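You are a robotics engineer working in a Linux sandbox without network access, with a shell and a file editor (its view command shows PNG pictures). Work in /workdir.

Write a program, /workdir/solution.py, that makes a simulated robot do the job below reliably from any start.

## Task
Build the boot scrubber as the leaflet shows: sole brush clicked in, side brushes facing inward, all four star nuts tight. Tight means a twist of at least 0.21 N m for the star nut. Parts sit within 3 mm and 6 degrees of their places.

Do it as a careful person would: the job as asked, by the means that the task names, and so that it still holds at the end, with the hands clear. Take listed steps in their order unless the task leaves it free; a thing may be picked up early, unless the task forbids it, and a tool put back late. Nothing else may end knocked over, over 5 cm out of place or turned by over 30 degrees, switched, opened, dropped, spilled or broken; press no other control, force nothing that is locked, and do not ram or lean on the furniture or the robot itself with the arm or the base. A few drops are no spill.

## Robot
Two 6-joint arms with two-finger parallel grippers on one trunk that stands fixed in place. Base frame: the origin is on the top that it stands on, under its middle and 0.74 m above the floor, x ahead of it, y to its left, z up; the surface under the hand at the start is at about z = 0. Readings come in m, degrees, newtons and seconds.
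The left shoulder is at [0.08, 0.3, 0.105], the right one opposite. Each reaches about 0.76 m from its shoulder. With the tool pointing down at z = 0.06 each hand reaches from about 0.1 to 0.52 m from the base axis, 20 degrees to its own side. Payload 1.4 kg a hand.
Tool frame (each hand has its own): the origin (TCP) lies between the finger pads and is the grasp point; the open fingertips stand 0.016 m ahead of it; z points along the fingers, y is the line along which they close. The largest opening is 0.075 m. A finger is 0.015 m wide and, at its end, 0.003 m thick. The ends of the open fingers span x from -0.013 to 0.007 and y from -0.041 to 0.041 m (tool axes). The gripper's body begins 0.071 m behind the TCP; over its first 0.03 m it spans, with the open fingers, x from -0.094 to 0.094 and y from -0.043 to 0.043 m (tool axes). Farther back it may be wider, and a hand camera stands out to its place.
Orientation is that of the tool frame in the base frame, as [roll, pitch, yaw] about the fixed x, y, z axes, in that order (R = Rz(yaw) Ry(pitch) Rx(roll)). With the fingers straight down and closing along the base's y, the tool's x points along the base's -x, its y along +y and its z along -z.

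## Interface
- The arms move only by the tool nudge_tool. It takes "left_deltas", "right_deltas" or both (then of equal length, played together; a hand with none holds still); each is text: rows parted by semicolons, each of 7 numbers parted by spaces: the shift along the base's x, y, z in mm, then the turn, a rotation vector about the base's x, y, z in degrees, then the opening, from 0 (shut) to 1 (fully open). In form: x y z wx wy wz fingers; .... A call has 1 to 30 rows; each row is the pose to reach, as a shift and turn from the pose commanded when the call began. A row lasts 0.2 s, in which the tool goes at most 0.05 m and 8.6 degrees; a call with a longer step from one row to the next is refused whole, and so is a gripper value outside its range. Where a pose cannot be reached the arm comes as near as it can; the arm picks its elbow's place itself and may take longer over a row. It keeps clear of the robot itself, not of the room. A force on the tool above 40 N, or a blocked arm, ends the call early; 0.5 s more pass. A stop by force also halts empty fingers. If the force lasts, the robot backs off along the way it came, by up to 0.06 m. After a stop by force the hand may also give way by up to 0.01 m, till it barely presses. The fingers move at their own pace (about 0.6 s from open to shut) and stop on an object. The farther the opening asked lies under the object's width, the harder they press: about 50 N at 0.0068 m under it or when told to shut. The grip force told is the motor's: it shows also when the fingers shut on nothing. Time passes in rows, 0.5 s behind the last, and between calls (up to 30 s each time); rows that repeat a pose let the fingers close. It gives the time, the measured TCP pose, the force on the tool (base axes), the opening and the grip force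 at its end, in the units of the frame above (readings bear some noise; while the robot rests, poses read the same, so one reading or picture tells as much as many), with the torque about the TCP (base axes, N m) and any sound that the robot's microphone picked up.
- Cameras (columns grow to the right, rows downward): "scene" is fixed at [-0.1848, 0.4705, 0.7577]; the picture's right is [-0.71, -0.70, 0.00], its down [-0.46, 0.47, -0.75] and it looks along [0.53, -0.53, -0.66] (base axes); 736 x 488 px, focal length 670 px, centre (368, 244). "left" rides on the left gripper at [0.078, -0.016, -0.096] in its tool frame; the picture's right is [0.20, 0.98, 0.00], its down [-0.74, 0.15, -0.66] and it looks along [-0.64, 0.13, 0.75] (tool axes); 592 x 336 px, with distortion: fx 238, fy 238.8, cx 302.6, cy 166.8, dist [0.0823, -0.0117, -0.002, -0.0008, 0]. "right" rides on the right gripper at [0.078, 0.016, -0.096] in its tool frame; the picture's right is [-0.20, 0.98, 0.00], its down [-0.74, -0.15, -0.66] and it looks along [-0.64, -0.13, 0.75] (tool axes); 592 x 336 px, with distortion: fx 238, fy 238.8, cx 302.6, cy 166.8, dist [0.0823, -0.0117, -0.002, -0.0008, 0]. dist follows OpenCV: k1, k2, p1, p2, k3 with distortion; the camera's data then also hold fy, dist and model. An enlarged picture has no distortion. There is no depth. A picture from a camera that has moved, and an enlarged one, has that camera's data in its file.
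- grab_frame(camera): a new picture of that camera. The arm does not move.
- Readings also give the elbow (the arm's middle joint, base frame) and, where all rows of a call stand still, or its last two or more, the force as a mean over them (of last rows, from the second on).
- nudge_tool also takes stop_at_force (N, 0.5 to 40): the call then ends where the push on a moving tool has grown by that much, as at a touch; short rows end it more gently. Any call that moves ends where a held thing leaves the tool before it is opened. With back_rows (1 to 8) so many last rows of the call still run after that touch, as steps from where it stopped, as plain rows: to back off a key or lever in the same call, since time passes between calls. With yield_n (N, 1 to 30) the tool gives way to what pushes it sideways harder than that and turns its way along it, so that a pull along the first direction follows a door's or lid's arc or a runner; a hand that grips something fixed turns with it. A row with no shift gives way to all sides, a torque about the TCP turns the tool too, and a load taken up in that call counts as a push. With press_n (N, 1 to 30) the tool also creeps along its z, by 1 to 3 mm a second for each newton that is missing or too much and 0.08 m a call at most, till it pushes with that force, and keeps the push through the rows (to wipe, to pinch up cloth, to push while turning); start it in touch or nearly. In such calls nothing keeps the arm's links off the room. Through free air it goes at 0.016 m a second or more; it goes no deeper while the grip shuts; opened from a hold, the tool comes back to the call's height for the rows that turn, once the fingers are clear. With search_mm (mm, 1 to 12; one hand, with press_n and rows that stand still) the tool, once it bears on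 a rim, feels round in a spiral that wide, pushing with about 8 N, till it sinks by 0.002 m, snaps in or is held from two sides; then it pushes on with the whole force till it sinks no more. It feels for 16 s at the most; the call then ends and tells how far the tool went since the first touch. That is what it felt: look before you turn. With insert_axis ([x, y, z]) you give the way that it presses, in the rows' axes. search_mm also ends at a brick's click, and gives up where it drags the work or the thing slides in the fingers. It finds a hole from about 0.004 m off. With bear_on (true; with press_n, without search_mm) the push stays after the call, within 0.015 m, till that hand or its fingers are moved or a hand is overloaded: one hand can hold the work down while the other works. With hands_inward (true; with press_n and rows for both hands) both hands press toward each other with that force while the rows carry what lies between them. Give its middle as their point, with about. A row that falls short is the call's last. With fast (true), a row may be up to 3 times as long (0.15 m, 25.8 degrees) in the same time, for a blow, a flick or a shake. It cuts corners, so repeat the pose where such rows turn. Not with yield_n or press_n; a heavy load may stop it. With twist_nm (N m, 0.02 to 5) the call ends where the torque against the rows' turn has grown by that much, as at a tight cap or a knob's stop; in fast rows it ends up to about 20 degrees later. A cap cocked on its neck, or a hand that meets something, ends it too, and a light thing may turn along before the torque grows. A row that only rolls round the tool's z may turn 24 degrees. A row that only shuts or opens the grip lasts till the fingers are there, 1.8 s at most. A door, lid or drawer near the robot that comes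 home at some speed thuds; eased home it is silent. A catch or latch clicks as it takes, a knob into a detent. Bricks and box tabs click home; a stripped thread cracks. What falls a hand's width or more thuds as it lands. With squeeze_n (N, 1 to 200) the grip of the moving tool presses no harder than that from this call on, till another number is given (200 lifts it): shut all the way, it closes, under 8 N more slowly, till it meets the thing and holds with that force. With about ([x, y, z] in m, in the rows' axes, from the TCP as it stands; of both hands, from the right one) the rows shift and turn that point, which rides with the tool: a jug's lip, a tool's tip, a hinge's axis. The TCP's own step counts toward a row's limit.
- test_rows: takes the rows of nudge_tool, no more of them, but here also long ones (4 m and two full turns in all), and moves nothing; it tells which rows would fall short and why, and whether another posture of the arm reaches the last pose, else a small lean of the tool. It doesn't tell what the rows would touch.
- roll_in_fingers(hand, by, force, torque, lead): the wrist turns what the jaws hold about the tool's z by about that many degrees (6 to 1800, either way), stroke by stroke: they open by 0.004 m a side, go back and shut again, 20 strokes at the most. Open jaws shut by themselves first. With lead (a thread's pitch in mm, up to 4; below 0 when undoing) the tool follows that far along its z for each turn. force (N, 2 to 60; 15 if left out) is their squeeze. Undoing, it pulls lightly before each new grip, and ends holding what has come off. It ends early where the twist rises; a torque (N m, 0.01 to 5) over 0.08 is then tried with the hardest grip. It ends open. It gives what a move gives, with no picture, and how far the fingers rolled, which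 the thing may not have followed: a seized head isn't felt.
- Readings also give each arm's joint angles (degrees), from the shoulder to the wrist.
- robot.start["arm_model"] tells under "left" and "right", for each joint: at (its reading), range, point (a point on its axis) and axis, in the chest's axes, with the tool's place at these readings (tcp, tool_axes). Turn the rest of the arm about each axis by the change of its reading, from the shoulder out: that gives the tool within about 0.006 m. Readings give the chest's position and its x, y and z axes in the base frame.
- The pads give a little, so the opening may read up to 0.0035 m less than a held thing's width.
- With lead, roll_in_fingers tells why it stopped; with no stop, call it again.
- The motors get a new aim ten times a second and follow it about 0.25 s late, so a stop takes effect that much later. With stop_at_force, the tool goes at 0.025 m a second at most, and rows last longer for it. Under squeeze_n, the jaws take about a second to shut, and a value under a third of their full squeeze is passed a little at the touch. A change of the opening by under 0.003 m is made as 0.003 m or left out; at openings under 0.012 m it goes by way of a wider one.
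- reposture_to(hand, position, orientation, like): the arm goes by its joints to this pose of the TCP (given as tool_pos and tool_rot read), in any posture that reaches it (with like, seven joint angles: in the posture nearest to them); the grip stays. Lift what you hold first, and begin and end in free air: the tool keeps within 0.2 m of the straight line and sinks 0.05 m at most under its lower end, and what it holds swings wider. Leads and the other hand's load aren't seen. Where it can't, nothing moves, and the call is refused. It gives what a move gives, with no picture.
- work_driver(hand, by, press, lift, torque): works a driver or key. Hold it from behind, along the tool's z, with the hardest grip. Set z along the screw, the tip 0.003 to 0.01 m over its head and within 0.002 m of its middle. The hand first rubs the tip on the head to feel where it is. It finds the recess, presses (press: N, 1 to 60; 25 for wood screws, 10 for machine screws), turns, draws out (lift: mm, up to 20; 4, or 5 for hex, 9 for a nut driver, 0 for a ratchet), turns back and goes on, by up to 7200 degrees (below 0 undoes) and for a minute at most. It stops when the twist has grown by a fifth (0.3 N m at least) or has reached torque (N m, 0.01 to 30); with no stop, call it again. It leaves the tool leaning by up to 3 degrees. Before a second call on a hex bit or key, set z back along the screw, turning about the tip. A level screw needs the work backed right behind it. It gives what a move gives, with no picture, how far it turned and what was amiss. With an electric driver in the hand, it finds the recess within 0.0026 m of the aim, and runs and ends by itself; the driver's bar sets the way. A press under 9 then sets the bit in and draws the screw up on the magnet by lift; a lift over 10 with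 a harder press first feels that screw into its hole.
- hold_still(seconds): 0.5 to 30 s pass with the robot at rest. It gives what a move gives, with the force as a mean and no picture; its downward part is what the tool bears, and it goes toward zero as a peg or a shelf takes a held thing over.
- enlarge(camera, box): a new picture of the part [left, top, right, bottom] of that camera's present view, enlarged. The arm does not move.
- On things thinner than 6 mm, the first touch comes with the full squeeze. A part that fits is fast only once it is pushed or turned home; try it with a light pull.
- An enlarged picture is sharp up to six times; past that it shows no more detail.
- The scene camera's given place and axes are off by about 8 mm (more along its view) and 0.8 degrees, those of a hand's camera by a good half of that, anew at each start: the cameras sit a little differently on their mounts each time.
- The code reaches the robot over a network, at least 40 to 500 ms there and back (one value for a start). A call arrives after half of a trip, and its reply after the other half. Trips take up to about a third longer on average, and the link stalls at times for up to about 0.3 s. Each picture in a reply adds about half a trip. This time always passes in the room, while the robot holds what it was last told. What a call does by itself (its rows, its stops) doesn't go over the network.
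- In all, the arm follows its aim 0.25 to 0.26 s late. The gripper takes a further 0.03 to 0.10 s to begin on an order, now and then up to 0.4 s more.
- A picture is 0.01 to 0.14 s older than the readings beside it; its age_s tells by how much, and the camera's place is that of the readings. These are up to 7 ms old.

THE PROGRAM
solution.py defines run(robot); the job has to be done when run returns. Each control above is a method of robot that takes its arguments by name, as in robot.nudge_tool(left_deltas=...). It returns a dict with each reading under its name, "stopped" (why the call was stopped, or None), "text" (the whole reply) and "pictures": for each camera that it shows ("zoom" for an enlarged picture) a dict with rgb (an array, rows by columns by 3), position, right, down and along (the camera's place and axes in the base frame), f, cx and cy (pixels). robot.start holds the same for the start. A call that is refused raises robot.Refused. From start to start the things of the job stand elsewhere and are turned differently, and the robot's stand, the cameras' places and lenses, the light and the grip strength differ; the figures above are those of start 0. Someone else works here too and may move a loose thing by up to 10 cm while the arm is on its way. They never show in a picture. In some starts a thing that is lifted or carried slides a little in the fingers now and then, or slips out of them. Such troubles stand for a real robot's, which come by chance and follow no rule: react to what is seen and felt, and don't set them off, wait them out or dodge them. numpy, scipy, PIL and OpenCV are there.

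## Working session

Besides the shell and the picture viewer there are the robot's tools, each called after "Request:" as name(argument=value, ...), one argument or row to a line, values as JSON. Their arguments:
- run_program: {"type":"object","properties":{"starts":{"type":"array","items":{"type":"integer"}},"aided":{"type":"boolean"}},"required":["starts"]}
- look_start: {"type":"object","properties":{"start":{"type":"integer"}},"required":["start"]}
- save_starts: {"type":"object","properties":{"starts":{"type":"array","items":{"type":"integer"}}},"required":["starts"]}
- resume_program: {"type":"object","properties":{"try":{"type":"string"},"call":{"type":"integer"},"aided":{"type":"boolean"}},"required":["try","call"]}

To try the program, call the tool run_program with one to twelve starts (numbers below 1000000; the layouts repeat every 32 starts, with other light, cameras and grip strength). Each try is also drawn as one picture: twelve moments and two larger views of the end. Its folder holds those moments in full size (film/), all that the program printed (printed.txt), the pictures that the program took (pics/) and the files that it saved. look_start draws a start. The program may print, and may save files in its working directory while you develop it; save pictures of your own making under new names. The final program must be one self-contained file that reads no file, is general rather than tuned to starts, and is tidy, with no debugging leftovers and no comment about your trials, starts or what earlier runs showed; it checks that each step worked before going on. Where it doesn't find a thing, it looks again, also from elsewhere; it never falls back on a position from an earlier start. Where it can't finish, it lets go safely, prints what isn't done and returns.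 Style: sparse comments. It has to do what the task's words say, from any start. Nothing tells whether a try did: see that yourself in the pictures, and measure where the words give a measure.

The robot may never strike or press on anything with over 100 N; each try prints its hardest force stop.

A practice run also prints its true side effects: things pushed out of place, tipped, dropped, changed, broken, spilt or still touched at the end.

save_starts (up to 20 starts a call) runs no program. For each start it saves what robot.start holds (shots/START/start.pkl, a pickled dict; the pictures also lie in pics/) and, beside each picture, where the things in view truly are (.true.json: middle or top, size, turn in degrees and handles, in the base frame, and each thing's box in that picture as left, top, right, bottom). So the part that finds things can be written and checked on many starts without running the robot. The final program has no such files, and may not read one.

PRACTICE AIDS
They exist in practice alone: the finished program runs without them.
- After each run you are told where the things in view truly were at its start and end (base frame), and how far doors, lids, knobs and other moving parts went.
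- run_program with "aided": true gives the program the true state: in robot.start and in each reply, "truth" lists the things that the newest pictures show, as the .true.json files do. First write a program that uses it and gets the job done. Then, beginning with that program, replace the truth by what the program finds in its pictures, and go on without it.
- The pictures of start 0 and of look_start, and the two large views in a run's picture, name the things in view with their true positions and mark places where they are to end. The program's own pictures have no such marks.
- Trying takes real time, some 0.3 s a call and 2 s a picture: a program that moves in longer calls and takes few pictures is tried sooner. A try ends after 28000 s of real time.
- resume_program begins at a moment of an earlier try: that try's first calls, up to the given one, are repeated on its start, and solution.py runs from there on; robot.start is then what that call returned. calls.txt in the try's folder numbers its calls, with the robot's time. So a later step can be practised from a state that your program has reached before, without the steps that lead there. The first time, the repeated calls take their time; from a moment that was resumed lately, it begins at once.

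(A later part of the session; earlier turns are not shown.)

View /workdir/dev/v/a.png

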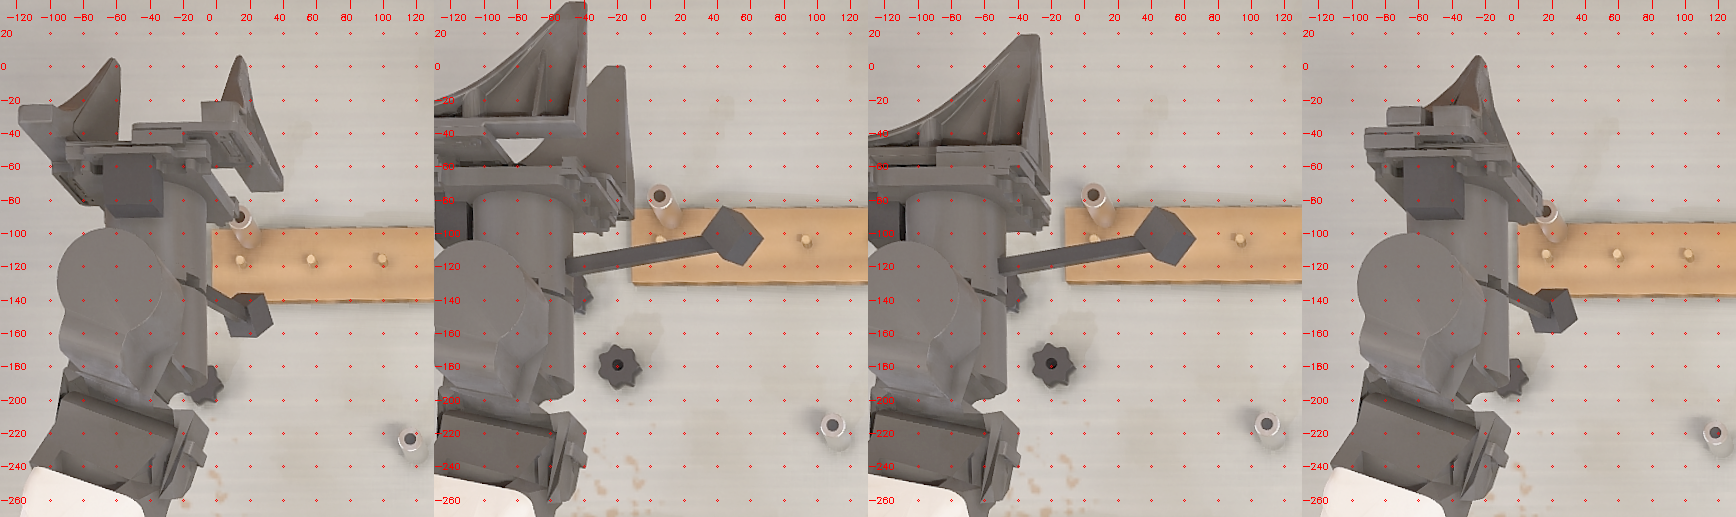

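```bash
cd /workdir; ls; ls dev
```

```text
dev
pics
runs
shots
solution.py
start0
cal.pkl
dims.py
kin0.py
layouts.py
mont.py
p_kin.py
p_models.py
p_probe.py
p_vis.py
t1.py
t2.py
t3.py
t4.py
t5.py
t6.py
t7.py
t8.py
tools.py
v
x1.py
x2.py
x3.py
x4.py
x5.py
```

```bash
cd /workdir/dev; cat p_kin.py p_vis.py p_models.py
```

```text
import numpy as np
import cv2
from scipy.spatial.transform import Rotation
from scipy.optimize import least_squares

HANDS = ("left", "right")
UP = np.array([0.0, 0.0, 1.0])


def rot(v):
    return cv2.Rodrigues(np.asarray(v, float))[0]


def rotvec(R):
    return Rotation.from_matrix(R).as_rotvec()


def rz(a):
    c, s = np.cos(a), np.sin(a)
    return np.array([[c, -s, 0], [s, c, 0], [0, 0, 1.0]])


def ry(a):
    c, s = np.cos(a), np.sin(a)
    return np.array([[c, 0, s], [0, 1.0, 0], [-s, 0, c]])


def rx(a):
    c, s = np.cos(a), np.sin(a)
    return np.array([[1.0, 0, 0], [0, c, -s], [0, s, c]])


def pose(R=None, p=(0, 0, 0)):
    T = np.eye(4)
    if R is not None:
        T[:3, :3] = R
    T[:3, 3] = p
    return T


def inv(T):
    return pose(T[:3, :3].T, -T[:3, :3].T @ T[:3, 3])


def apply(T, P):
    return np.asarray(P, float) @ T[:3, :3].T + T[:3, 3]


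def unit(v):
    v = np.asarray(v, float)
    return v / (np.linalg.norm(v, axis=-1, keepdims=True) + 1e-12)


def wrap(a):
    return (a + np.pi) % (2 * np.pi) - np.pi


BASE = {"left": np.array([0.06, 0.3, 0.105]), "right": np.array([0.06, -0.3, 0.105])}
Q_LOW = np.radians([-148, -88, 2, -88, -88, -118])
Q_HIGH = np.radians([148, 118, 175, 88, 88, 118])
FLANGE = np.array([[0, 0, 1.0], [0, 1, 0], [-1, 0, 0]])
FORE = np.hypot(0.245, 0.06)
FORE_TILT = np.arctan2(0.06, 0.245)


def chain(hand, q):
    """Tool pose, and the point and axis of each joint."""
    R1 = rz(q[0])
    R2 = R1 @ ry(q[1])
    R3 = R1 @ ry(q[1] + q[2] - np.pi / 2)
    R4 = R1 @ ry(q[1] + q[2] + q[3] - np.pi / 2)
    R6 = R4 @ rz(q[4]) @ rx(q[5])
    shoulder = BASE[hand] + R1[:, 0] * 0.02
    elbow = shoulder + R2[:, 2] * 0.264
    wrist = elbow + R3 @ [0.245, 0, 0.06]
    centre = wrist + R4[:, 0] * 0.074
    T = pose(R6 @ FLANGE, centre + R6 @ [0.1663, 0, -0.044])
    points = np.array([BASE[hand], shoulder, elbow, wrist, centre, centre])
    return T, points, np.array([UP, R1[:, 1], R1[:, 1], R1[:, 1], R4[:, 2], R6[:, 0]])


def fk(hand, q):
    return chain(hand, q)[0]


def ik(hand, T):
    """Joint angles for a tool pose, limits unchecked; None beyond the arm's length."""
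    R6 = T[:3, :3] @ FLANGE.T
    w = T[:3, 3] - R6 @ [0.1663, 0, -0.044] - BASE[hand]
    q1 = np.arctan2(w[1], w[0])
    A = rz(-q1) @ R6
    q5 = np.arcsin(np.clip(A[1, 0], -1, 1))
    pitch = np.arctan2(-A[2, 0], A[0, 0])
    q6 = np.arctan2(-A[1, 2], A[1, 1])
    r = np.hypot(w[0], w[1]) - 0.02 - 0.074 * np.cos(pitch)
    z = w[2] + 0.074 * np.sin(pitch)
    d = np.hypot(r, z)
    if not 0.05 < d < 0.264 + FORE - 1e-4:
        return None
    q2 = np.arctan2(r, z) - np.arccos((0.264 ** 2 + d * d - FORE ** 2) / (2 * 0.264 * d))
    q3 = np.pi + FORE_TILT - np.arccos((0.264 ** 2 + FORE ** 2 - d * d) / (2 * 0.264 * FORE))
    return np.array([q1, q2, q3, wrap(pitch - q2 - q3 + np.pi / 2), q5, q6])


def margin(q):
    """Degrees to the nearest joint limit."""
    return -90.0 if q is None else float(np.degrees(min((q - Q_LOW).min(), (Q_HIGH - q).min())))


def read_pose(reply, hand):
    R = Rotation.from_euler("xyz", reply[hand + "_tool_rot"], degrees=True).as_matrix()
    return pose(R, reply[hand + "_tool_pos"])


def tool_down(heading, lean=0.0):
    """Fingers down, the camera behind them as seen along heading, the tips leaning toward heading."""
    return rz(heading) @ ry(np.pi / 2 - lean) @ FLANGE


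def ramp(x, a, b):
    return np.clip((x - a) / (b - a), 0, 1)


def sample(img, uv):
    flat = np.ascontiguousarray(uv.reshape(-1, 2), np.float32)
    pad = -len(flat) % 512
    grid = np.pad(flat, ((0, pad), (0, 0))).reshape(-1, 512, 2)
    out = cv2.remap(img, grid, None, cv2.INTER_LINEAR, borderMode=cv2.BORDER_REPLICATE)
    return out.reshape(-1, *img.shape[2:])[:len(flat)].reshape(uv.shape[:-1] + img.shape[2:])


def grey_balance(rgb):
    """Channel gains that make the table neutral."""
    px = cv2.blur(rgb, (5, 5))[::3, ::3].reshape(-1, 3).astype(np.float32) + 4
    px = px[(px.mean(1) > 70) & (px.max(1) < 250)]
    log = np.log(px) - np.log(px).mean(1, keepdims=True)
    mid = np.zeros(3)
    for width in (0.1, 0.07, 0.05, 0.035, 0.025, 0.025):
        w = np.exp(-0.5 * ((log - mid) ** 2).sum(1) / width ** 2) + 1e-12
        mid = w @ log / w.sum()
    return np.exp(-mid).astype(np.float32)


GREEN, WOOD, DARK, METAL, HOLE = range(5)


class View:
    """A picture with its lens; T is the camera's pose."""

    def __init__(self, pic, gains):
        axes = np.array([pic["right"], pic["down"], pic["along"]], float).T
        u, _, vt = np.linalg.svd(axes)
        self.T = pose(u @ vt, pic["position"])
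        self.f = np.array([pic["f"], pic.get("fy", pic["f"])], float)
        self.c = np.array([pic["cx"], pic["cy"]], float) - 0.5
        self.dist = np.array(pic["dist"], float) if "dist" in pic else None
        self.rgb, self.gains = pic["rgb"], gains
        self.size = np.array(self.rgb.shape[1::-1])
        self.hides = []
        self._maps = None

    def maps(self):
        """Smoothed colour, and how much each pixel looks like each material."""
        if self._maps is None:
            img = cv2.GaussianBlur(self.rgb.astype(np.float32) * self.gains, (0, 0), 0.8)
            r, g, b = cv2.split(np.log(img + 6))
            light = img.mean(2)
            green = ramp(g - np.maximum(r, b * 0.5 + r * 0.5), 0.07, 0.17)
            wood = ramp(r - b, 0.2, 0.4) * ramp(g - b, 0.08, 0.2)
            dark = ramp(light, 95, 60) * (1 - green) * (1 - wood)
            self._maps = img, cv2.merge([green, wood, dark.astype(np.float32)])
        return self._maps

    def pixels(self, Pc):
        xy = Pc[..., :2] / np.maximum(Pc[..., 2:], 1e-4)
        if self.dist is not None:
            k1, k2, p1, p2, k3 = self.dist
            x, y = xy[..., 0], xy[..., 1]
            r2 = np.minimum(x * x + y * y, 3.0)
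            k = 1 + r2 * (k1 + r2 * (k2 + r2 * k3))
            xy = np.stack([x * k + 2 * p1 * x * y + p2 * (r2 + 2 * x * x),
                           y * k + p1 * (r2 + 2 * y * y) + 2 * p2 * x * y], -1)
        return xy * self.f + self.c

    def project(self, P):
        return self.pixels(apply(inv(self.T), P))

    def rays(self, uv):
        xy = (np.asarray(uv, float) - self.c) / self.f
        if self.dist is not None:
            xy = cv2.undistortPoints(xy.reshape(-1, 1, 2), np.eye(3), self.dist).reshape(xy.shape)
        return np.concatenate([xy, np.ones_like(xy[..., :1])], -1) @ self.T[:3, :3].T

    def on_plane(self, uv, z):
        d = self.rays(uv)
        return self.T[:3, 3] + d * ((z - self.T[2, 3]) / np.minimum(d[..., 2:], -1e-3))

    def inside(self, uv, border=3):
        return ((uv > border) & (uv < self.size - 1 - border)).all(-1)


def ring(r, n=40, centre=(0, 0)):
    a = np.arange(n) * 2 * np.pi / n
    return np.c_[np.cos(a), np.sin(a)] * np.reshape(r, (-1, 1)) + centre


def rect(x0, x1, y0, y1):
    (x0, x1), (y0, y1) = sorted((x0, x1)), sorted((y0, y1))
    return np.array([[x0, y0], [x1, y0], [x1, y1], [x0, y1]], float)


def rounded(hx, hy, r):
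    a = np.linspace(0, np.pi / 2, 9)
    return np.vstack([np.c_[np.cos(a + k * np.pi / 2), np.sin(a + k * np.pi / 2)] * r + [sx * (hx - r), sy * (hy - r)]
                      for k, (sx, sy) in enumerate(((1, 1), (-1, 1), (-1, -1), (1, -1)))])


class Model:
    """Upright prisms, given in mm, as edge samples and convex solids."""

    def __init__(self, step):
        self.step = step
        self.rows, self.solids, self.hulls = [], [], []

    def _edge(self, a, b, n1, n2, smooth, stuff, weight):
        n = max(1, round(np.linalg.norm(b - a) / self.step))
        for u in (np.arange(n) + 0.5) / n:
            self.rows.append([*(a + (b - a) * u) / 1000, *unit(b - a), *n1, *n2, smooth, stuff, weight])

    def prism(self, poly, z0, z1, stuff, top=1.0, side=1.0, foot=1.0, solid=True):
        smooth = len(poly) > 8
        nxt = np.roll(poly, -1, 0)
        normals = np.c_[unit((nxt - poly)[:, ::-1] * [1, -1]), np.zeros(len(poly))]
        for i, (a, b, n) in enumerate(zip(poly, nxt, normals)):
            if top:
                self._edge(np.r_[a, z1], np.r_[b, z1], UP, n, 0, stuff, top)
            if foot:
                self._edge(np.r_[b, z0], np.r_[a, z0], -UP, n, 0, stuff, foot)
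            if side:
                self._edge(np.r_[a, z0], np.r_[a, z1], normals[i - 1], n, smooth, stuff, side)
        hull = cv2.convexHull(poly.astype(np.float32))[:, 0].astype(float)
        hull = hull[::max(1, len(hull) // 12)] if len(hull) != 36 else hull[np.arange(36) % 9 % 4 == 0]
        self.hulls.append((np.vstack([np.c_[hull, np.full(len(hull), z)] for z in (z0, z1)]) / 1000, stuff))
        if solid:
            n = unit((np.roll(hull, -1, 0) - hull)[:, ::-1] * [1, -1])
            planes = np.vstack([np.c_[n, np.zeros(len(n)), (n * hull).sum(1)], [0, 0, 1, z1], [0, 0, -1, -z0]])
            planes[:, 3] = (planes[:, 3] - (0.3 if solid is True else solid)) / 1000
            self.solids.append(planes)
        return self

    def bore(self, centre, r, z, facing=1, weight=1.5):
        poly = ring(r, 20, centre)[::facing]
        for a, b in zip(poly, np.roll(poly, -1, 0)):
            self._edge(np.r_[a, z], np.r_[b, z], UP * facing, np.zeros(3), 0, HOLE, weight)
        return self

    def done(self):
        rows = np.array(self.rows).reshape(-1, 15)
        self.P, self.D, self.n1, self.n2 = (rows[:, i:i + 3] for i in (0, 3, 6, 9))
        self.smooth, self.stuff, self.weight = rows[:, 12] > 0, rows[:, 13].astype(int), rows[:, 14]
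        self.corners = np.vstack([h for h, _ in self.hulls])
        return self

    def blocks(self, eye, P):
        """Which of the points P this model hides from eye (both in its own frame)."""
        hit = np.zeros(len(P), bool)
        for planes in self.solids:
            at = planes[:, :3] @ eye - planes[:, 3]
            slope = (P - eye) @ planes[:, :3].T
            t = -at / np.where(np.abs(slope) < 1e-12, 1e-12, slope)
            enter = np.where(slope < 0, t, 0).max(1)
            leave = np.where(slope >= 0, t, 1).min(1)
            hit |= np.maximum(enter, 0) < np.minimum(leave, 1)
        return hit

    def seen_from(self, eye):
        """Indices of the visible samples, their tangents with the solid on the left, and which are outlines."""
        a = ((eye - self.P) * self.n1).sum(1) > 0
        b = ((eye - self.P) * self.n2).sum(1) > 0
        i = np.flatnonzero(np.where(self.smooth, a != b, a | b))
        i = i[~self.blocks(eye, self.P[i])]
        return i, self.D[i] * np.where(a[i], 1, -1)[:, None], (a != b)[i]


def edge_profiles(view, model, M, reach, hides=()):
    """Edge strength along the normals of a model at pose M in the camera's frame."""
    i, D, outline = model.seen_from(inv(M)[:3, 3])
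    Pc = apply(M, model.P[i])
    uv = view.pixels(Pc)
    keep = (Pc[:, 2] > 0.02) & view.inside(uv)
    for other, H in hides:
        if keep.any():
            G = inv(H)
            keep[keep] = ~other.blocks(G[:3, 3], apply(G, Pc[keep]))
    i, D, outline, Pc, uv = i[keep], D[keep], outline[keep], Pc[keep], uv[keep]
    if not len(i):
        return None
    along = unit(view.pixels(Pc + 1e-4 * D @ M[:3, :3].T) - uv)
    out = along[:, ::-1] * [-1, 1]
    img, stuffs = view.maps()
    offsets = np.arange(-reach - 4, reach + 5)
    at = uv[:, None] + out[:, None] * offsets[:, None]
    colour = sum(sample(img, at + along[:, None] * s) for s in (-1.5, 0, 1.5)) / 3
    grad = (colour[:, 4:-2] - colour[:, 2:-4]) / (colour[:, 3:-3].mean(2, keepdims=True) * 0.5 + 60)
    sharp = np.sqrt((grad ** 2).sum(2) + 3 * ((grad - grad.mean(2, keepdims=True)) ** 2).sum(2))
    stuff = model.stuff[i]
    like = np.take_along_axis(sample(stuffs, at), np.minimum(stuff, DARK)[:, None, None], 2)[..., 0]
    inner, outer = like[:, :-6], like[:, 6:]
    trust = np.where(outline[:, None], inner * (1 - 0.6 * outer), 0.6 * inner * outer)
    trust[stuff == METAL] = 0.8
    trust[stuff == HOLE] = grad[stuff == HOLE].mean(2) > 0
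    trust *= view.inside(at[:, 3:-3], 1)
    return dict(i=i, uv=uv, out=out, sharp=sharp, trust=trust, depth=Pc[:, 2])


def match_edges(view, model, M, reach, hides=()):
    """For each visible sample the nearest convincing edge: model points, pixels, normals, weights."""
    e = edge_profiles(view, model, M, reach, hides)
    if e is None:
        return None
    s = e["sharp"]
    mid = s[:, 1:-1]
    offsets = np.arange(-reach, reach + 1)
    worth = mid / (mid + 0.12) * ramp(mid, 0.025, 0.07) * e["trust"][:, 1:-1] * (mid >= s[:, :-2]) * (mid > s[:, 2:])
    k = (worth * np.exp(-0.7 * (offsets / reach) ** 2)).argmax(1)
    n = np.arange(len(k))
    a, b, c = s[n, k], s[n, k + 1], s[n, k + 2]
    shift = offsets[k] + np.clip(0.5 * (a - c) / np.minimum(a - 2 * b + c, -1e-6), -0.5, 0.5)
    return dict(P=model.P[e["i"]], uv=e["uv"] + e["out"] * shift[:, None], out=e["out"], shift=shift,
                worth=worth[n, k], weight=model.weight[e["i"]], depth=e["depth"], stuff=model.stuff[e["i"]])


def twist(x):
    return pose(rot(x[3:6]), x[:3])


def fit(setup, sigma, reaches, x=None, extra=None):
    """Fits parameters (prior: zero, spread sigma) to edges.

    setup(x) lists (view, model, pose in the camera, hiding models with their poses).
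    reaches are the search ranges in metres, round by round. Gives x, its covariance and the edge support.
    """
    sigma = np.asarray(sigma, float)
    x = np.zeros(len(sigma)) if x is None else np.array(x, float)
    cov, support = np.diag(sigma ** 2), 0.0
    for reach in reaches:
        found = []
        for k, (view, model, M, hides) in enumerate(setup(x)):
            px = int(np.clip(reach * view.f[0] / max(np.linalg.norm(M[:3, 3]), 0.08), 3, 60))
            m = match_edges(view, model, M, px, hides)
            if m is not None:
                found.append((k, m, max(0.35 * px, 0.9)))
        if not found:
            return x, cov, 0.0

        def misfit(y):
            items = setup(y)
            return np.concatenate([((items[k][0].pixels(apply(items[k][2], m["P"])) - m["uv"]) * m["out"]).sum(1)
                                   for k, m, _ in found])
        scale = np.concatenate([np.full(len(m["P"]), s) for _, m, s in found])
        weight = np.concatenate([m["weight"] for _, m, _ in found])
        worth = np.concatenate([m["worth"] for _, m, _ in found])
        r = misfit(x)
        J = np.array([(misfit(x + d) - r) / 1e-5 for d in np.eye(len(x)) * 1e-5]).T
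        H0, g0 = np.diag(sigma ** -2), x / sigma ** 2
        if extra is not None:
            e = extra(x)
            E = np.array([(extra(x + d) - e) / 1e-5 for d in np.eye(len(x)) * 1e-5]).T
            H0, g0 = H0 + E.T @ E, g0 + E.T @ e
        dx = np.zeros(len(x))
        for shrink in (2.0, 1.4, 1.0, 0.8, 0.7, 0.7):
            res = r + J @ dx
            w = weight * worth / (1 + (res / (scale * shrink)) ** 2) ** 2 / (1.5 * scale) ** 2
            H = H0 + (J.T * w) @ J
            dx = -np.linalg.solve(H, g0 + (J.T * w) @ r)
        x = x + dx
        cov = np.linalg.inv(H)
        near = np.exp(-0.5 * ((r + J @ dx) / np.maximum(scale, 1.2)) ** 2)
        support = float((weight * ramp(worth, 0, 0.3) * near).sum() / (weight.sum() + 10))
    return x, cov, support


PLATE = 12.0
STUD_TOP = 112.0
MID_Y = 14.55
SLOT_Y = -93.95
STUDS = np.array([[a * 96.45, MID_Y + b * 62.3] for a in (-1, 1) for b in (-1, 1)])


def frame_model(step):
    m = Model(step).prism(rounded(125, 112.5, 17.8), PLATE - 10.6, PLATE, GREEN, foot=0.5)
    for at in STUDS:
        m.prism(ring(3.9, 24, at), PLATE, STUD_TOP - 1, METAL, top=0, foot=0)
        m.prism(ring(2.9, 12, at), STUD_TOP - 1, STUD_TOP, METAL, side=0, foot=0, solid=False)
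    for a in (-1, 1):
        for b in (-1, 1):
            m.prism(rect(a * 27.7, a * 31.1, MID_Y + b * 50.2, MID_Y + b * 81.2), PLATE, PLATE + 4.8, GREEN, .5, .5, .5, False)
            m.prism(rect(a * 65.2, a * 80.9, SLOT_Y + b * 3.05, SLOT_Y + b * 8.9), PLATE, PLATE + 24, GREEN, .6, .6, .6)
        m.prism(rect(-27.7, 27.7, MID_Y + a * 81.2, MID_Y + a * 84.6), PLATE, PLATE + 4.8, GREEN, .5, .5, .5, False)
        m.prism(rect(a * 80.9, a * 88.2, SLOT_Y - 8.9, SLOT_Y + 8.9), PLATE, PLATE + 24, GREEN, .6, .6, .6)
    return m.done()
```

```bash
cd /workdir/dev; cat p_probe.py tools.py t6.py t7.py x3.py
```

```text
import pickle, time
np.set_printoptions(precision=4,suppress=True,linewidth=200)
LOG=[]
class Rob:
    def __init__(s,robot):
        s.r=robot; s.last=robot.start
        s.cmd={h:read_pose(s.last,h) for h in HANDS}; s.grip={h:min(1,s.last[h+'_gripper_width']/.0749) for h in HANDS}; s.n=0
    def call(s,name,**k):
        t=time.time()
        r=getattr(s.r,name)(**k); s.n+=1
        if 'left_tool_pos' in r: s.last=r
        e={a:b for a,b in r.items() if a!='pictures'}; e['pics']={c:{a:b for a,b in p.items() if a!='rgb'} for c,p in r['pictures'].items()}
        LOG.append(dict(n=s.n,name=name,args=k,reply=e,cmd={h:s.cmd[h].copy() for h in HANDS},state={a:b for a,b in s.last.items() if a not in('pictures','truth','text')},dt=time.time()-t))
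        pickle.dump(LOG,open('log.pkl','wb'))
        return r
    def T(s,h): return read_pose(s.last,h)
    def rows(s,h,Ts,grip=None,**k):
        if grip is not None: s.grip[h]=grip
        for i in range(0,len(Ts),30):
            C=s.cmd[h]; part=Ts[i:i+30]
            txt=';'.join(' '.join('%.3f'%v for v in [*(T[:3,3]-C[:3,3])*1000,*np.degrees(rotvec(T[:3,:3]@C[:3,:3].T)),s.grip[h]]) for T in part)
            s.cmd[h]=part[-1].copy()
            r=s.call('nudge_tool',**{h+'_deltas':txt},**k)
            for a in r:
                if 'reach' in a or 'sound' in a: print('   !',a,r[a])
            if r['stopped']:
                print('   stopped',r['stopped']); s.cmd[h]=s.T(h); break
        return r
    def joint(s,h,T,grip=None,step=.03,**k):
        q0,q1=ik(h,s.cmd[h]),ik(h,T)
        assert margin(q1)>0,(margin(q1),q1)
        n=1
        while True:
            Ts=[fk(h,q0+(q1-q0)*u) for u in np.linspace(0,1,n+1)]
            if all(np.linalg.norm(a[:3,3]-b[:3,3])<step and np.linalg.norm(rotvec(a[:3,:3].T@b[:3,:3]))<.13 for a,b in zip(Ts,Ts[1:])): break
            n+=1
        return s.rows(h,Ts[1:]+[Ts[-1]],grip,**k)
    def line(s,h,T,grip=None,step=.02,hold=1,**k):
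        C=s.cmd[h]; w=rotvec(T[:3,:3]@C[:3,:3].T); d=T[:3,3]-C[:3,3]
        n=int(max(np.linalg.norm(d)/step,np.linalg.norm(w)/.1))+1
        Ts=[pose(rot(w*u)@C[:3,:3],C[:3,3]+d*u) for u in np.linspace(0,1,n+1)[1:]]
        return s.rows(h,Ts+[Ts[-1]]*hold,grip,**k)
    def show(s,h,tag=''):
        T=s.T(h);C=s.cmd[h];q,qc=ik(h,T),ik(h,C)
        print(s.n,tag,h,'p',T[:3,3]*1000,'err',((T[:3,3]-C[:3,3])*1000).round(1),'dq',np.degrees(q-qc).round(2) if qc is not None else None,'F',s.last[h+'_ft_force'],'M',s.last[h+'_ft_torque'],'w',s.last[h+'_gripper_width'],s.last[h+'_finger_force'])
def radial(h,p,lean,roll=0):
    p=np.array(p,float); a=np.arctan2(*(p-BASE[h])[1::-1])
    return pose(rz(a)@ry(-np.radians(lean))@tool_down(np.radians(roll)),p)
def truth(r,name): return [t for t in r['truth'] if t['name']==name] if isinstance(r['truth'],list) else [t for t in r['truth']['things'] if t['name']==name]
_out=open('out.txt','w')
def print(*a,_p=print,**k): _p(*a,file=_out,flush=True)
import json,glob,pickle,os,sys
for _f in ('p_kin','p_vis'): exec(open(f'/workdir/dev/{_f}.py').read())
np.set_printoptions(precision=3,suppress=True,linewidth=200)
def loadpic(f):
    p=json.load(open(f[:-4]+'.json'));p['rgb']=cv2.imread(f)[:,:,::-1].copy();return p
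def loadview(f,cam=None):
    d=os.path.dirname(f)
    if cam is None: cam=f[:-4].split('_')[-1]
    if cam=='zoom': cam='scene'
    return View(loadpic(f),grey_balance(loadpic(f'{d}/000_{cam}.png')['rgb']))
def things(s,name=None):
    return [t for t in json.load(open(f'/workdir/shots/{s%32}/pics/000_scene.true.json'))['things'] if name in(None,t['name'])]
def tpose(t): return pose(rz(np.radians(t['yaw'])),[*t['centre'][:2],t['foot_top_z'][0]])
def draw(view,items,scale=1,im=None):
    if im is None: im=cv2.resize(view.rgb[:,:,::-1],None,fx=scale,fy=scale,interpolation=cv2.INTER_CUBIC)
    for model,M,*h in items:
        e=edge_profiles(view,model,M,3,h[0] if h else ())
        if e is None: continue
        for u in e['uv']:
            u=np.round((u+.5)*scale-.5).astype(int); im[u[1],u[0]]=(0,0,255) if scale<2 else (0,0,255); im[u[1],u[0]+1]=(0,255,255)
    return im
def save(name,ims,cols):
    ims=list(ims);h=max(x.shape[0] for x in ims);w=max(x.shape[1] for x in ims)
    ims=[np.pad(x,((0,h-x.shape[0]),(0,w-x.shape[1]),(0,0))) for x in ims]
    while len(ims)%cols: ims.append(np.zeros_like(ims[0]))
    cv2.imwrite(f'/workdir/dev/v/{name}.png',np.vstack([np.hstack(ims[i:i+cols]) for i in range(0,len(ims),cols)]))
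exec(open('/workdir/dev/p_models.py').read())
def runlog(run):
    """log entries with e['file'] set for pictures"""
    L=pickle.load(open(f'/workdir/runs/{run}/log.pkl','rb'))
    files=[f for f in sorted(glob.glob(f'/workdir/runs/{run}/pics/*.png')) if not os.path.basename(f).startswith('000')]
    P=[e for e in L if e['name'] in('grab_frame','enlarge')]
    assert len(P)==len(files),(len(P),len(files))
    for e,f in zip(P,files): e['file']=f
    return L
exec(open('/workdir/dev/tools.py').read())
out=pickle.load(open('dev/cal.pkl','rb'))
def grav(h,q):
    T,P,A=chain(h,q)
    ms=[(1,1.24,(P[1]+P[2])/2),(2,.85,(P[2]+P[3])/2),(3,.46,P[3]*.3+P[4]*.7),(4,.35,P[4]+A[5]*.02),(5,.75,P[4]+A[5]*.08)]
    return np.array([sum(A[j]@np.cross(c-P[j],[0,0,-9.81*m]) for k,m,c in ms if k>=j) for j in range(6)])
def logT(T): return np.r_[T[:3,3],rotvec(T[:3,:3])]
def go(name,sig,show=False):
  tot=[];ftot=[]
  for s in(21,13,3,10):
    data={h:[o for o in out[s,h] if o['sup']>.45] for h in HANDS}
    for h in HANDS:
        for o in data[h]:
            o['q']=ik(h,o['T']);o['g']=grav(h,o['q']);o['dir']=np.tanh((ik(h,o['cmd'])-o['q'])/.003);o['X']=inv(o['T'])@o['C']
            o['W']=np.linalg.cholesky(np.linalg.inv(o['cov']+np.diag(np.r_[[.0002]*3,[.001]*3]**2))).T
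    n=len(sig);S=np.r_[.001,.001,.003,.002,.002,.006,sig,sig]+1e-9
    def errs(y):
        y=y*S;E=[]
        for k,h in enumerate(HANDS):
            p=y[6+k*n:6+(k+1)*n]
            for o in data[h]:
                q=o['q']+p[:6]+p[6:12]*o['g']+p[12:18]*o['dir']+p[18:24]*np.tanh(o['g']/.1)+p[36:42]*(o['q']-[0,0,1.7,1.2,0,0])
                C=pose(None,BASE[h])@twist(p[30:36])@pose(None,-BASE[h])@fk(h,q)@o['X']@twist(p[24:30])
                meas=o['F']@twist(y[:6])@inv(o['F'])@o['C']@twist(o['x'])
                e=inv(meas)@C
                E.append((o['W']@logT(e),apply(e,inv(o['X'])[:3,3])-inv(o['X'])[:3,3],rotvec(e[:3,:3])))
        return E
    f=lambda y:np.concatenate([e[0] for e in errs(y)]);u=np.zeros(len(S));act=np.flatnonzero(S>1e-8)
    for it in range(3):
        r0=f(u);J=np.array([(f(u+1e-3*np.eye(len(S))[j])-r0)/1e-3 for j in act]).T;du=np.zeros(len(act));w=np.ones(len(r0))
        for k in range(6):
            H=(J.T*w)@J+np.eye(len(act));du=-np.linalg.solve(H,(J.T*w)@r0+u[act]);w=np.repeat(1/(1+((r0+J@du)**2).reshape(-1,6).sum(1)/25),6)
        u[act]+=du
    E=errs(u);y=u*S;print('prior %.0f'%(u@u),end=' ')
    print(name,s,'chi %.2f'%np.sqrt(np.mean([e[0]**2 for e in E])),'tcp rms mm',np.sqrt(np.mean([e[1]**2 for e in E],0))*1000,'deg',np.degrees(np.sqrt(np.mean([e[2]**2 for e in E],0))),'frame',y[:3]*1000)
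    if show==2:
        for e,o in zip(E,data["left"]+data["right"]): print(np.degrees(o["q"]).round(0),(e[1]*1000).round(1),np.degrees(e[2]).round(1),round(o["sup"],2),"%.1f"%np.linalg.norm(e[0])) if s in(10,) else 0
    if show:
        for k in(0,1):
            p=y[6+k*n:6+(k+1)*n];print('   ',*[np.degrees(p[i:i+6]).round(1 if i==0 else 2) for i in range(0,24,6) if p[i:i+6].__abs__().max()>1e-6],(p[24:27]*1000).round(1),np.degrees(p[27:30]).round(2),'base',(p[30:33]*1000).round(1),np.degrees(p[33:36]).round(2),'gain',p[36:42])
d=np.radians
off=[d(1.5)]*6;cam=[.003]*3+[d(.5)]*3;z=[0]*6


off=[d(2.5)]*6
go('off',np.r_[off,z,z,z,cam,z,z])
go('off+baseT',np.r_[off,z,z,z,cam,[.01]*3,[0]*3,z],True)
go('off+baseTR',np.r_[off,z,z,z,cam,[.01]*3,[d(1)]*3,z])
go('off+baseT+gain',np.r_[off,z,z,z,cam,[.01]*3,[0]*3,[.01]*6])
go('off+baseT+sag+play',np.r_[off,d([0,.3,.3,1,1,1]),[d(.3)]*6,[d(.3)]*6,cam,[.01]*3,[0]*3,z],True)
exec(open('/workdir/dev/tools.py').read());exec(open('/workdir/dev/dims.py').read())
fm=frame_model(4)
S={}
for run,s,n in (('007_start21',21,5),('007_start13',13,5),('007_start18',18,5),('006_start0',0,4),('007_start16',16,0)):
    V=[loadview(f) for f in sorted(glob.glob(f'/workdir/runs/{run}/pics/*zoom.png'))[:9 if s==0 else 99]]
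    F=tpose(things(s,'scrubber frame')[0])
    if n:
        x,cov,sup=fit(lambda x:[(v,fm,inv(v.T)@F@twist(x),()) for v in V[:n]],[.02,.02,.02,.02,.02,.03],[.025,.02,.012,.008,.005,.003,.002,.001,.001])
        x[5]=0
        for v in V: v.T=F@inv(twist(x))@inv(F)@v.T
    S[s]=V
def sole(D):
    g=type('g',(),D);return Model(3).prism(rect(-g.hx,g.hx,-g.hy,g.hy),0,g.h,WOOD).prism(rect(-g.bx,g.bx,-g.by,g.by),g.h,g.top,DARK,.2,.2,.2,-2).done()
def side(D):
    g=type('g',(),D);return Model(3).prism(rect(-26,g.w,-g.hy,g.hy),0,g.h,WOOD).prism(rect(g.w,g.b,-g.by,g.by),g.z0,g.z1,WOOD,.2,.2,.2,-1).bore((g.cx,g.cy),g.r,g.h).bore((g.cx,-g.cy),g.r,g.h).done()
def bar(D):
    g=type('g',(),D);m=Model(3).prism(rect(-g.hx,g.hx,-g.hy,g.hy),0,g.h,WOOD).prism(rect(-g.L,g.L,-g.t,g.t),g.h,g.top,METAL)
    for a in(-1,1):
        for b in(-1,1): m.prism(rect(a*g.x0,a*g.x1,b*g.y0,b*g.y1),g.h,g.z,WOOD)
    return m.done()
def sleeve(D):
    g=type('g',(),D);return Model(1.5).prism(ring(g.R),0,g.h,METAL).bore((0,0),g.r,g.h).done()
def nut(D):
    g=type('g',(),D);a=np.arange(56)*2*np.pi/56
    return Model(1.5).prism(ring(g.R+g.A*np.cos(7*a)+g.A2*np.cos(14*a),56),g.z,g.h,DARK,solid=2.5).prism(ring(g.hub,24),0,g.z,DARK,top=0).bore((0,0),g.r,g.h).done()
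def board(D):
    g=type('g',(),D);m=Model(5).prism(rect(-g.hx,g.hx,-g.hy,g.hy),0,g.h,WOOD)
    for k in range(8): m.prism(ring(g.r,12,((k-3.5)*g.p,0)),g.h,g.top,WOOD)
    return m.done()
ims=[]
for name,build,D,fixed in (('sole brush',sole,dict(hx=27,hy=80,h=18,bx=23,by=60,top=45),['hy']),('side brush',side,dict(w=-4,hy=88,h=44,b=26,by=80,z0=3,z1=41,cx=-15,cy=62.3,r=4.7),['hy']),
   ('slotted stand',bar,dict(hx=65,hy=30,h=9,L=80,t=2.5,top=54,x0=38,x1=58,y0=3.3,y1=15,z=25),['L']),('spacer sleeve',sleeve,dict(R=9,h=38,r=4.5),[]),('star nut',nut,dict(R=13.2,A=1.8,A2=0,z=7,h=18,hub=8,r=4),[]),
   ('long peg board',board,dict(hx=210,hy=27.5,h=9,r=3,p=50,top=20),['hx'])):
    m=build(D);G=[]
    for s,V in S.items():
        for t in things(s,name):
            if t['tilt']>3: continue
            P=tpose(t);Vs=[v for v in V if v.inside(v.project(np.array(t['centre'])),40) and v.f[0]>1500]
            if not Vs: continue
            best=max((fit(lambda x:[(v,m,inv(v.T)@P@twist(x),()) for v in Vs],[.005,.005,.002,.002,.002,.1],r,[0,0,0,0,0,a]) for r in ([.012,.008,.005,.003,.002,.001],[.005,.003,.002,.001,.001]) for a in ((0,.22,.44,.66) if name=='star nut' else (0,))),key=lambda r:r[2])
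            if best[2]>.3: G.append((Vs,P@twist(best[0]),best[2]))
    print(name,len(G),[round(g[2],2) for g in G])
    D,poses=dimfit(build,D,[k for k in D if k not in fixed],[g[:2] for g in G],[.004,.003,.002,.0015,.001,.001,.001],psig=(.002,.002,.0005,.002,.002,.03))
    m=build(D)
    for k in np.argsort([-g[2] for g in G])[:2]:
        v=max(G[k][0],key=lambda v:v.inside(v.project(apply(poses[k],m.corners))).mean()*v.f[0]);u=v.project(apply(poses[k],m.corners));lo=np.maximum(u.min(0)-15,0).astype(int);hi=(u.max(0)+15).astype(int)
        sc=min(3,400/max((np.minimum(hi,v.size)-lo)));im=draw(v,[(m,inv(v.T)@poses[k])],sc);ims.append(im[int(lo[1]*sc):int(hi[1]*sc),int(lo[0]*sc):int(hi[0]*sc)])
save('a',ims,4)
def run(robot):
    R=Rob(robot);rng=np.random.default_rng(1)
    f=truth(robot.start,'scrubber frame')[0];c=np.array([*f['centre'][:2],.02])
    park={h:pose(rz(s*1.0)@tool_down(0,.45),[.2,s*.52,.2]) for h,s in(('left',1),('right',-1))}
    for h in HANDS: R.joint(h,park[h])
    for h in HANDS:
        Ts=[]
        while len(Ts)<12:
            p=c+[*rng.uniform(-.2,.2,2),rng.uniform(.14,.2)]
            T=radial(h,p,rng.uniform(0,30),rng.uniform(-100,100));T[:3,:3]=T[:3,:3]@rx(rng.normal()*.15)
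            if margin(ik(h,T))<4 or p[0]<.14 or p[0]>.45: continue
            cam=apply(T,[.078,0,-.096]);d=T[:3,:3].T@unit(c-cam)
            if cam[2]<.19 or cam[0]<.1 or abs(d[1])>.3 or not .22<np.arctan2(-d[0],d[2])<.6: continue
            Ts.append(T)
        Ts.sort(key=lambda T:ik(h,T)[5])
        for i,T in enumerate(Ts):
            R.joint(h,T);R.call('grab_frame',camera=h)
            if i%3==0:
                q=ik(h,T)
                for j in range(2):
                    d=np.radians(3)*rng.choice([-1,1],6) if j==0 else -d
                    R.rows(h,[fk(h,q+d/2),fk(h,q+d),fk(h,q+d),fk(h,q+d/2),T,T]);R.call('grab_frame',camera=h)
        R.joint(h,park[h])
```

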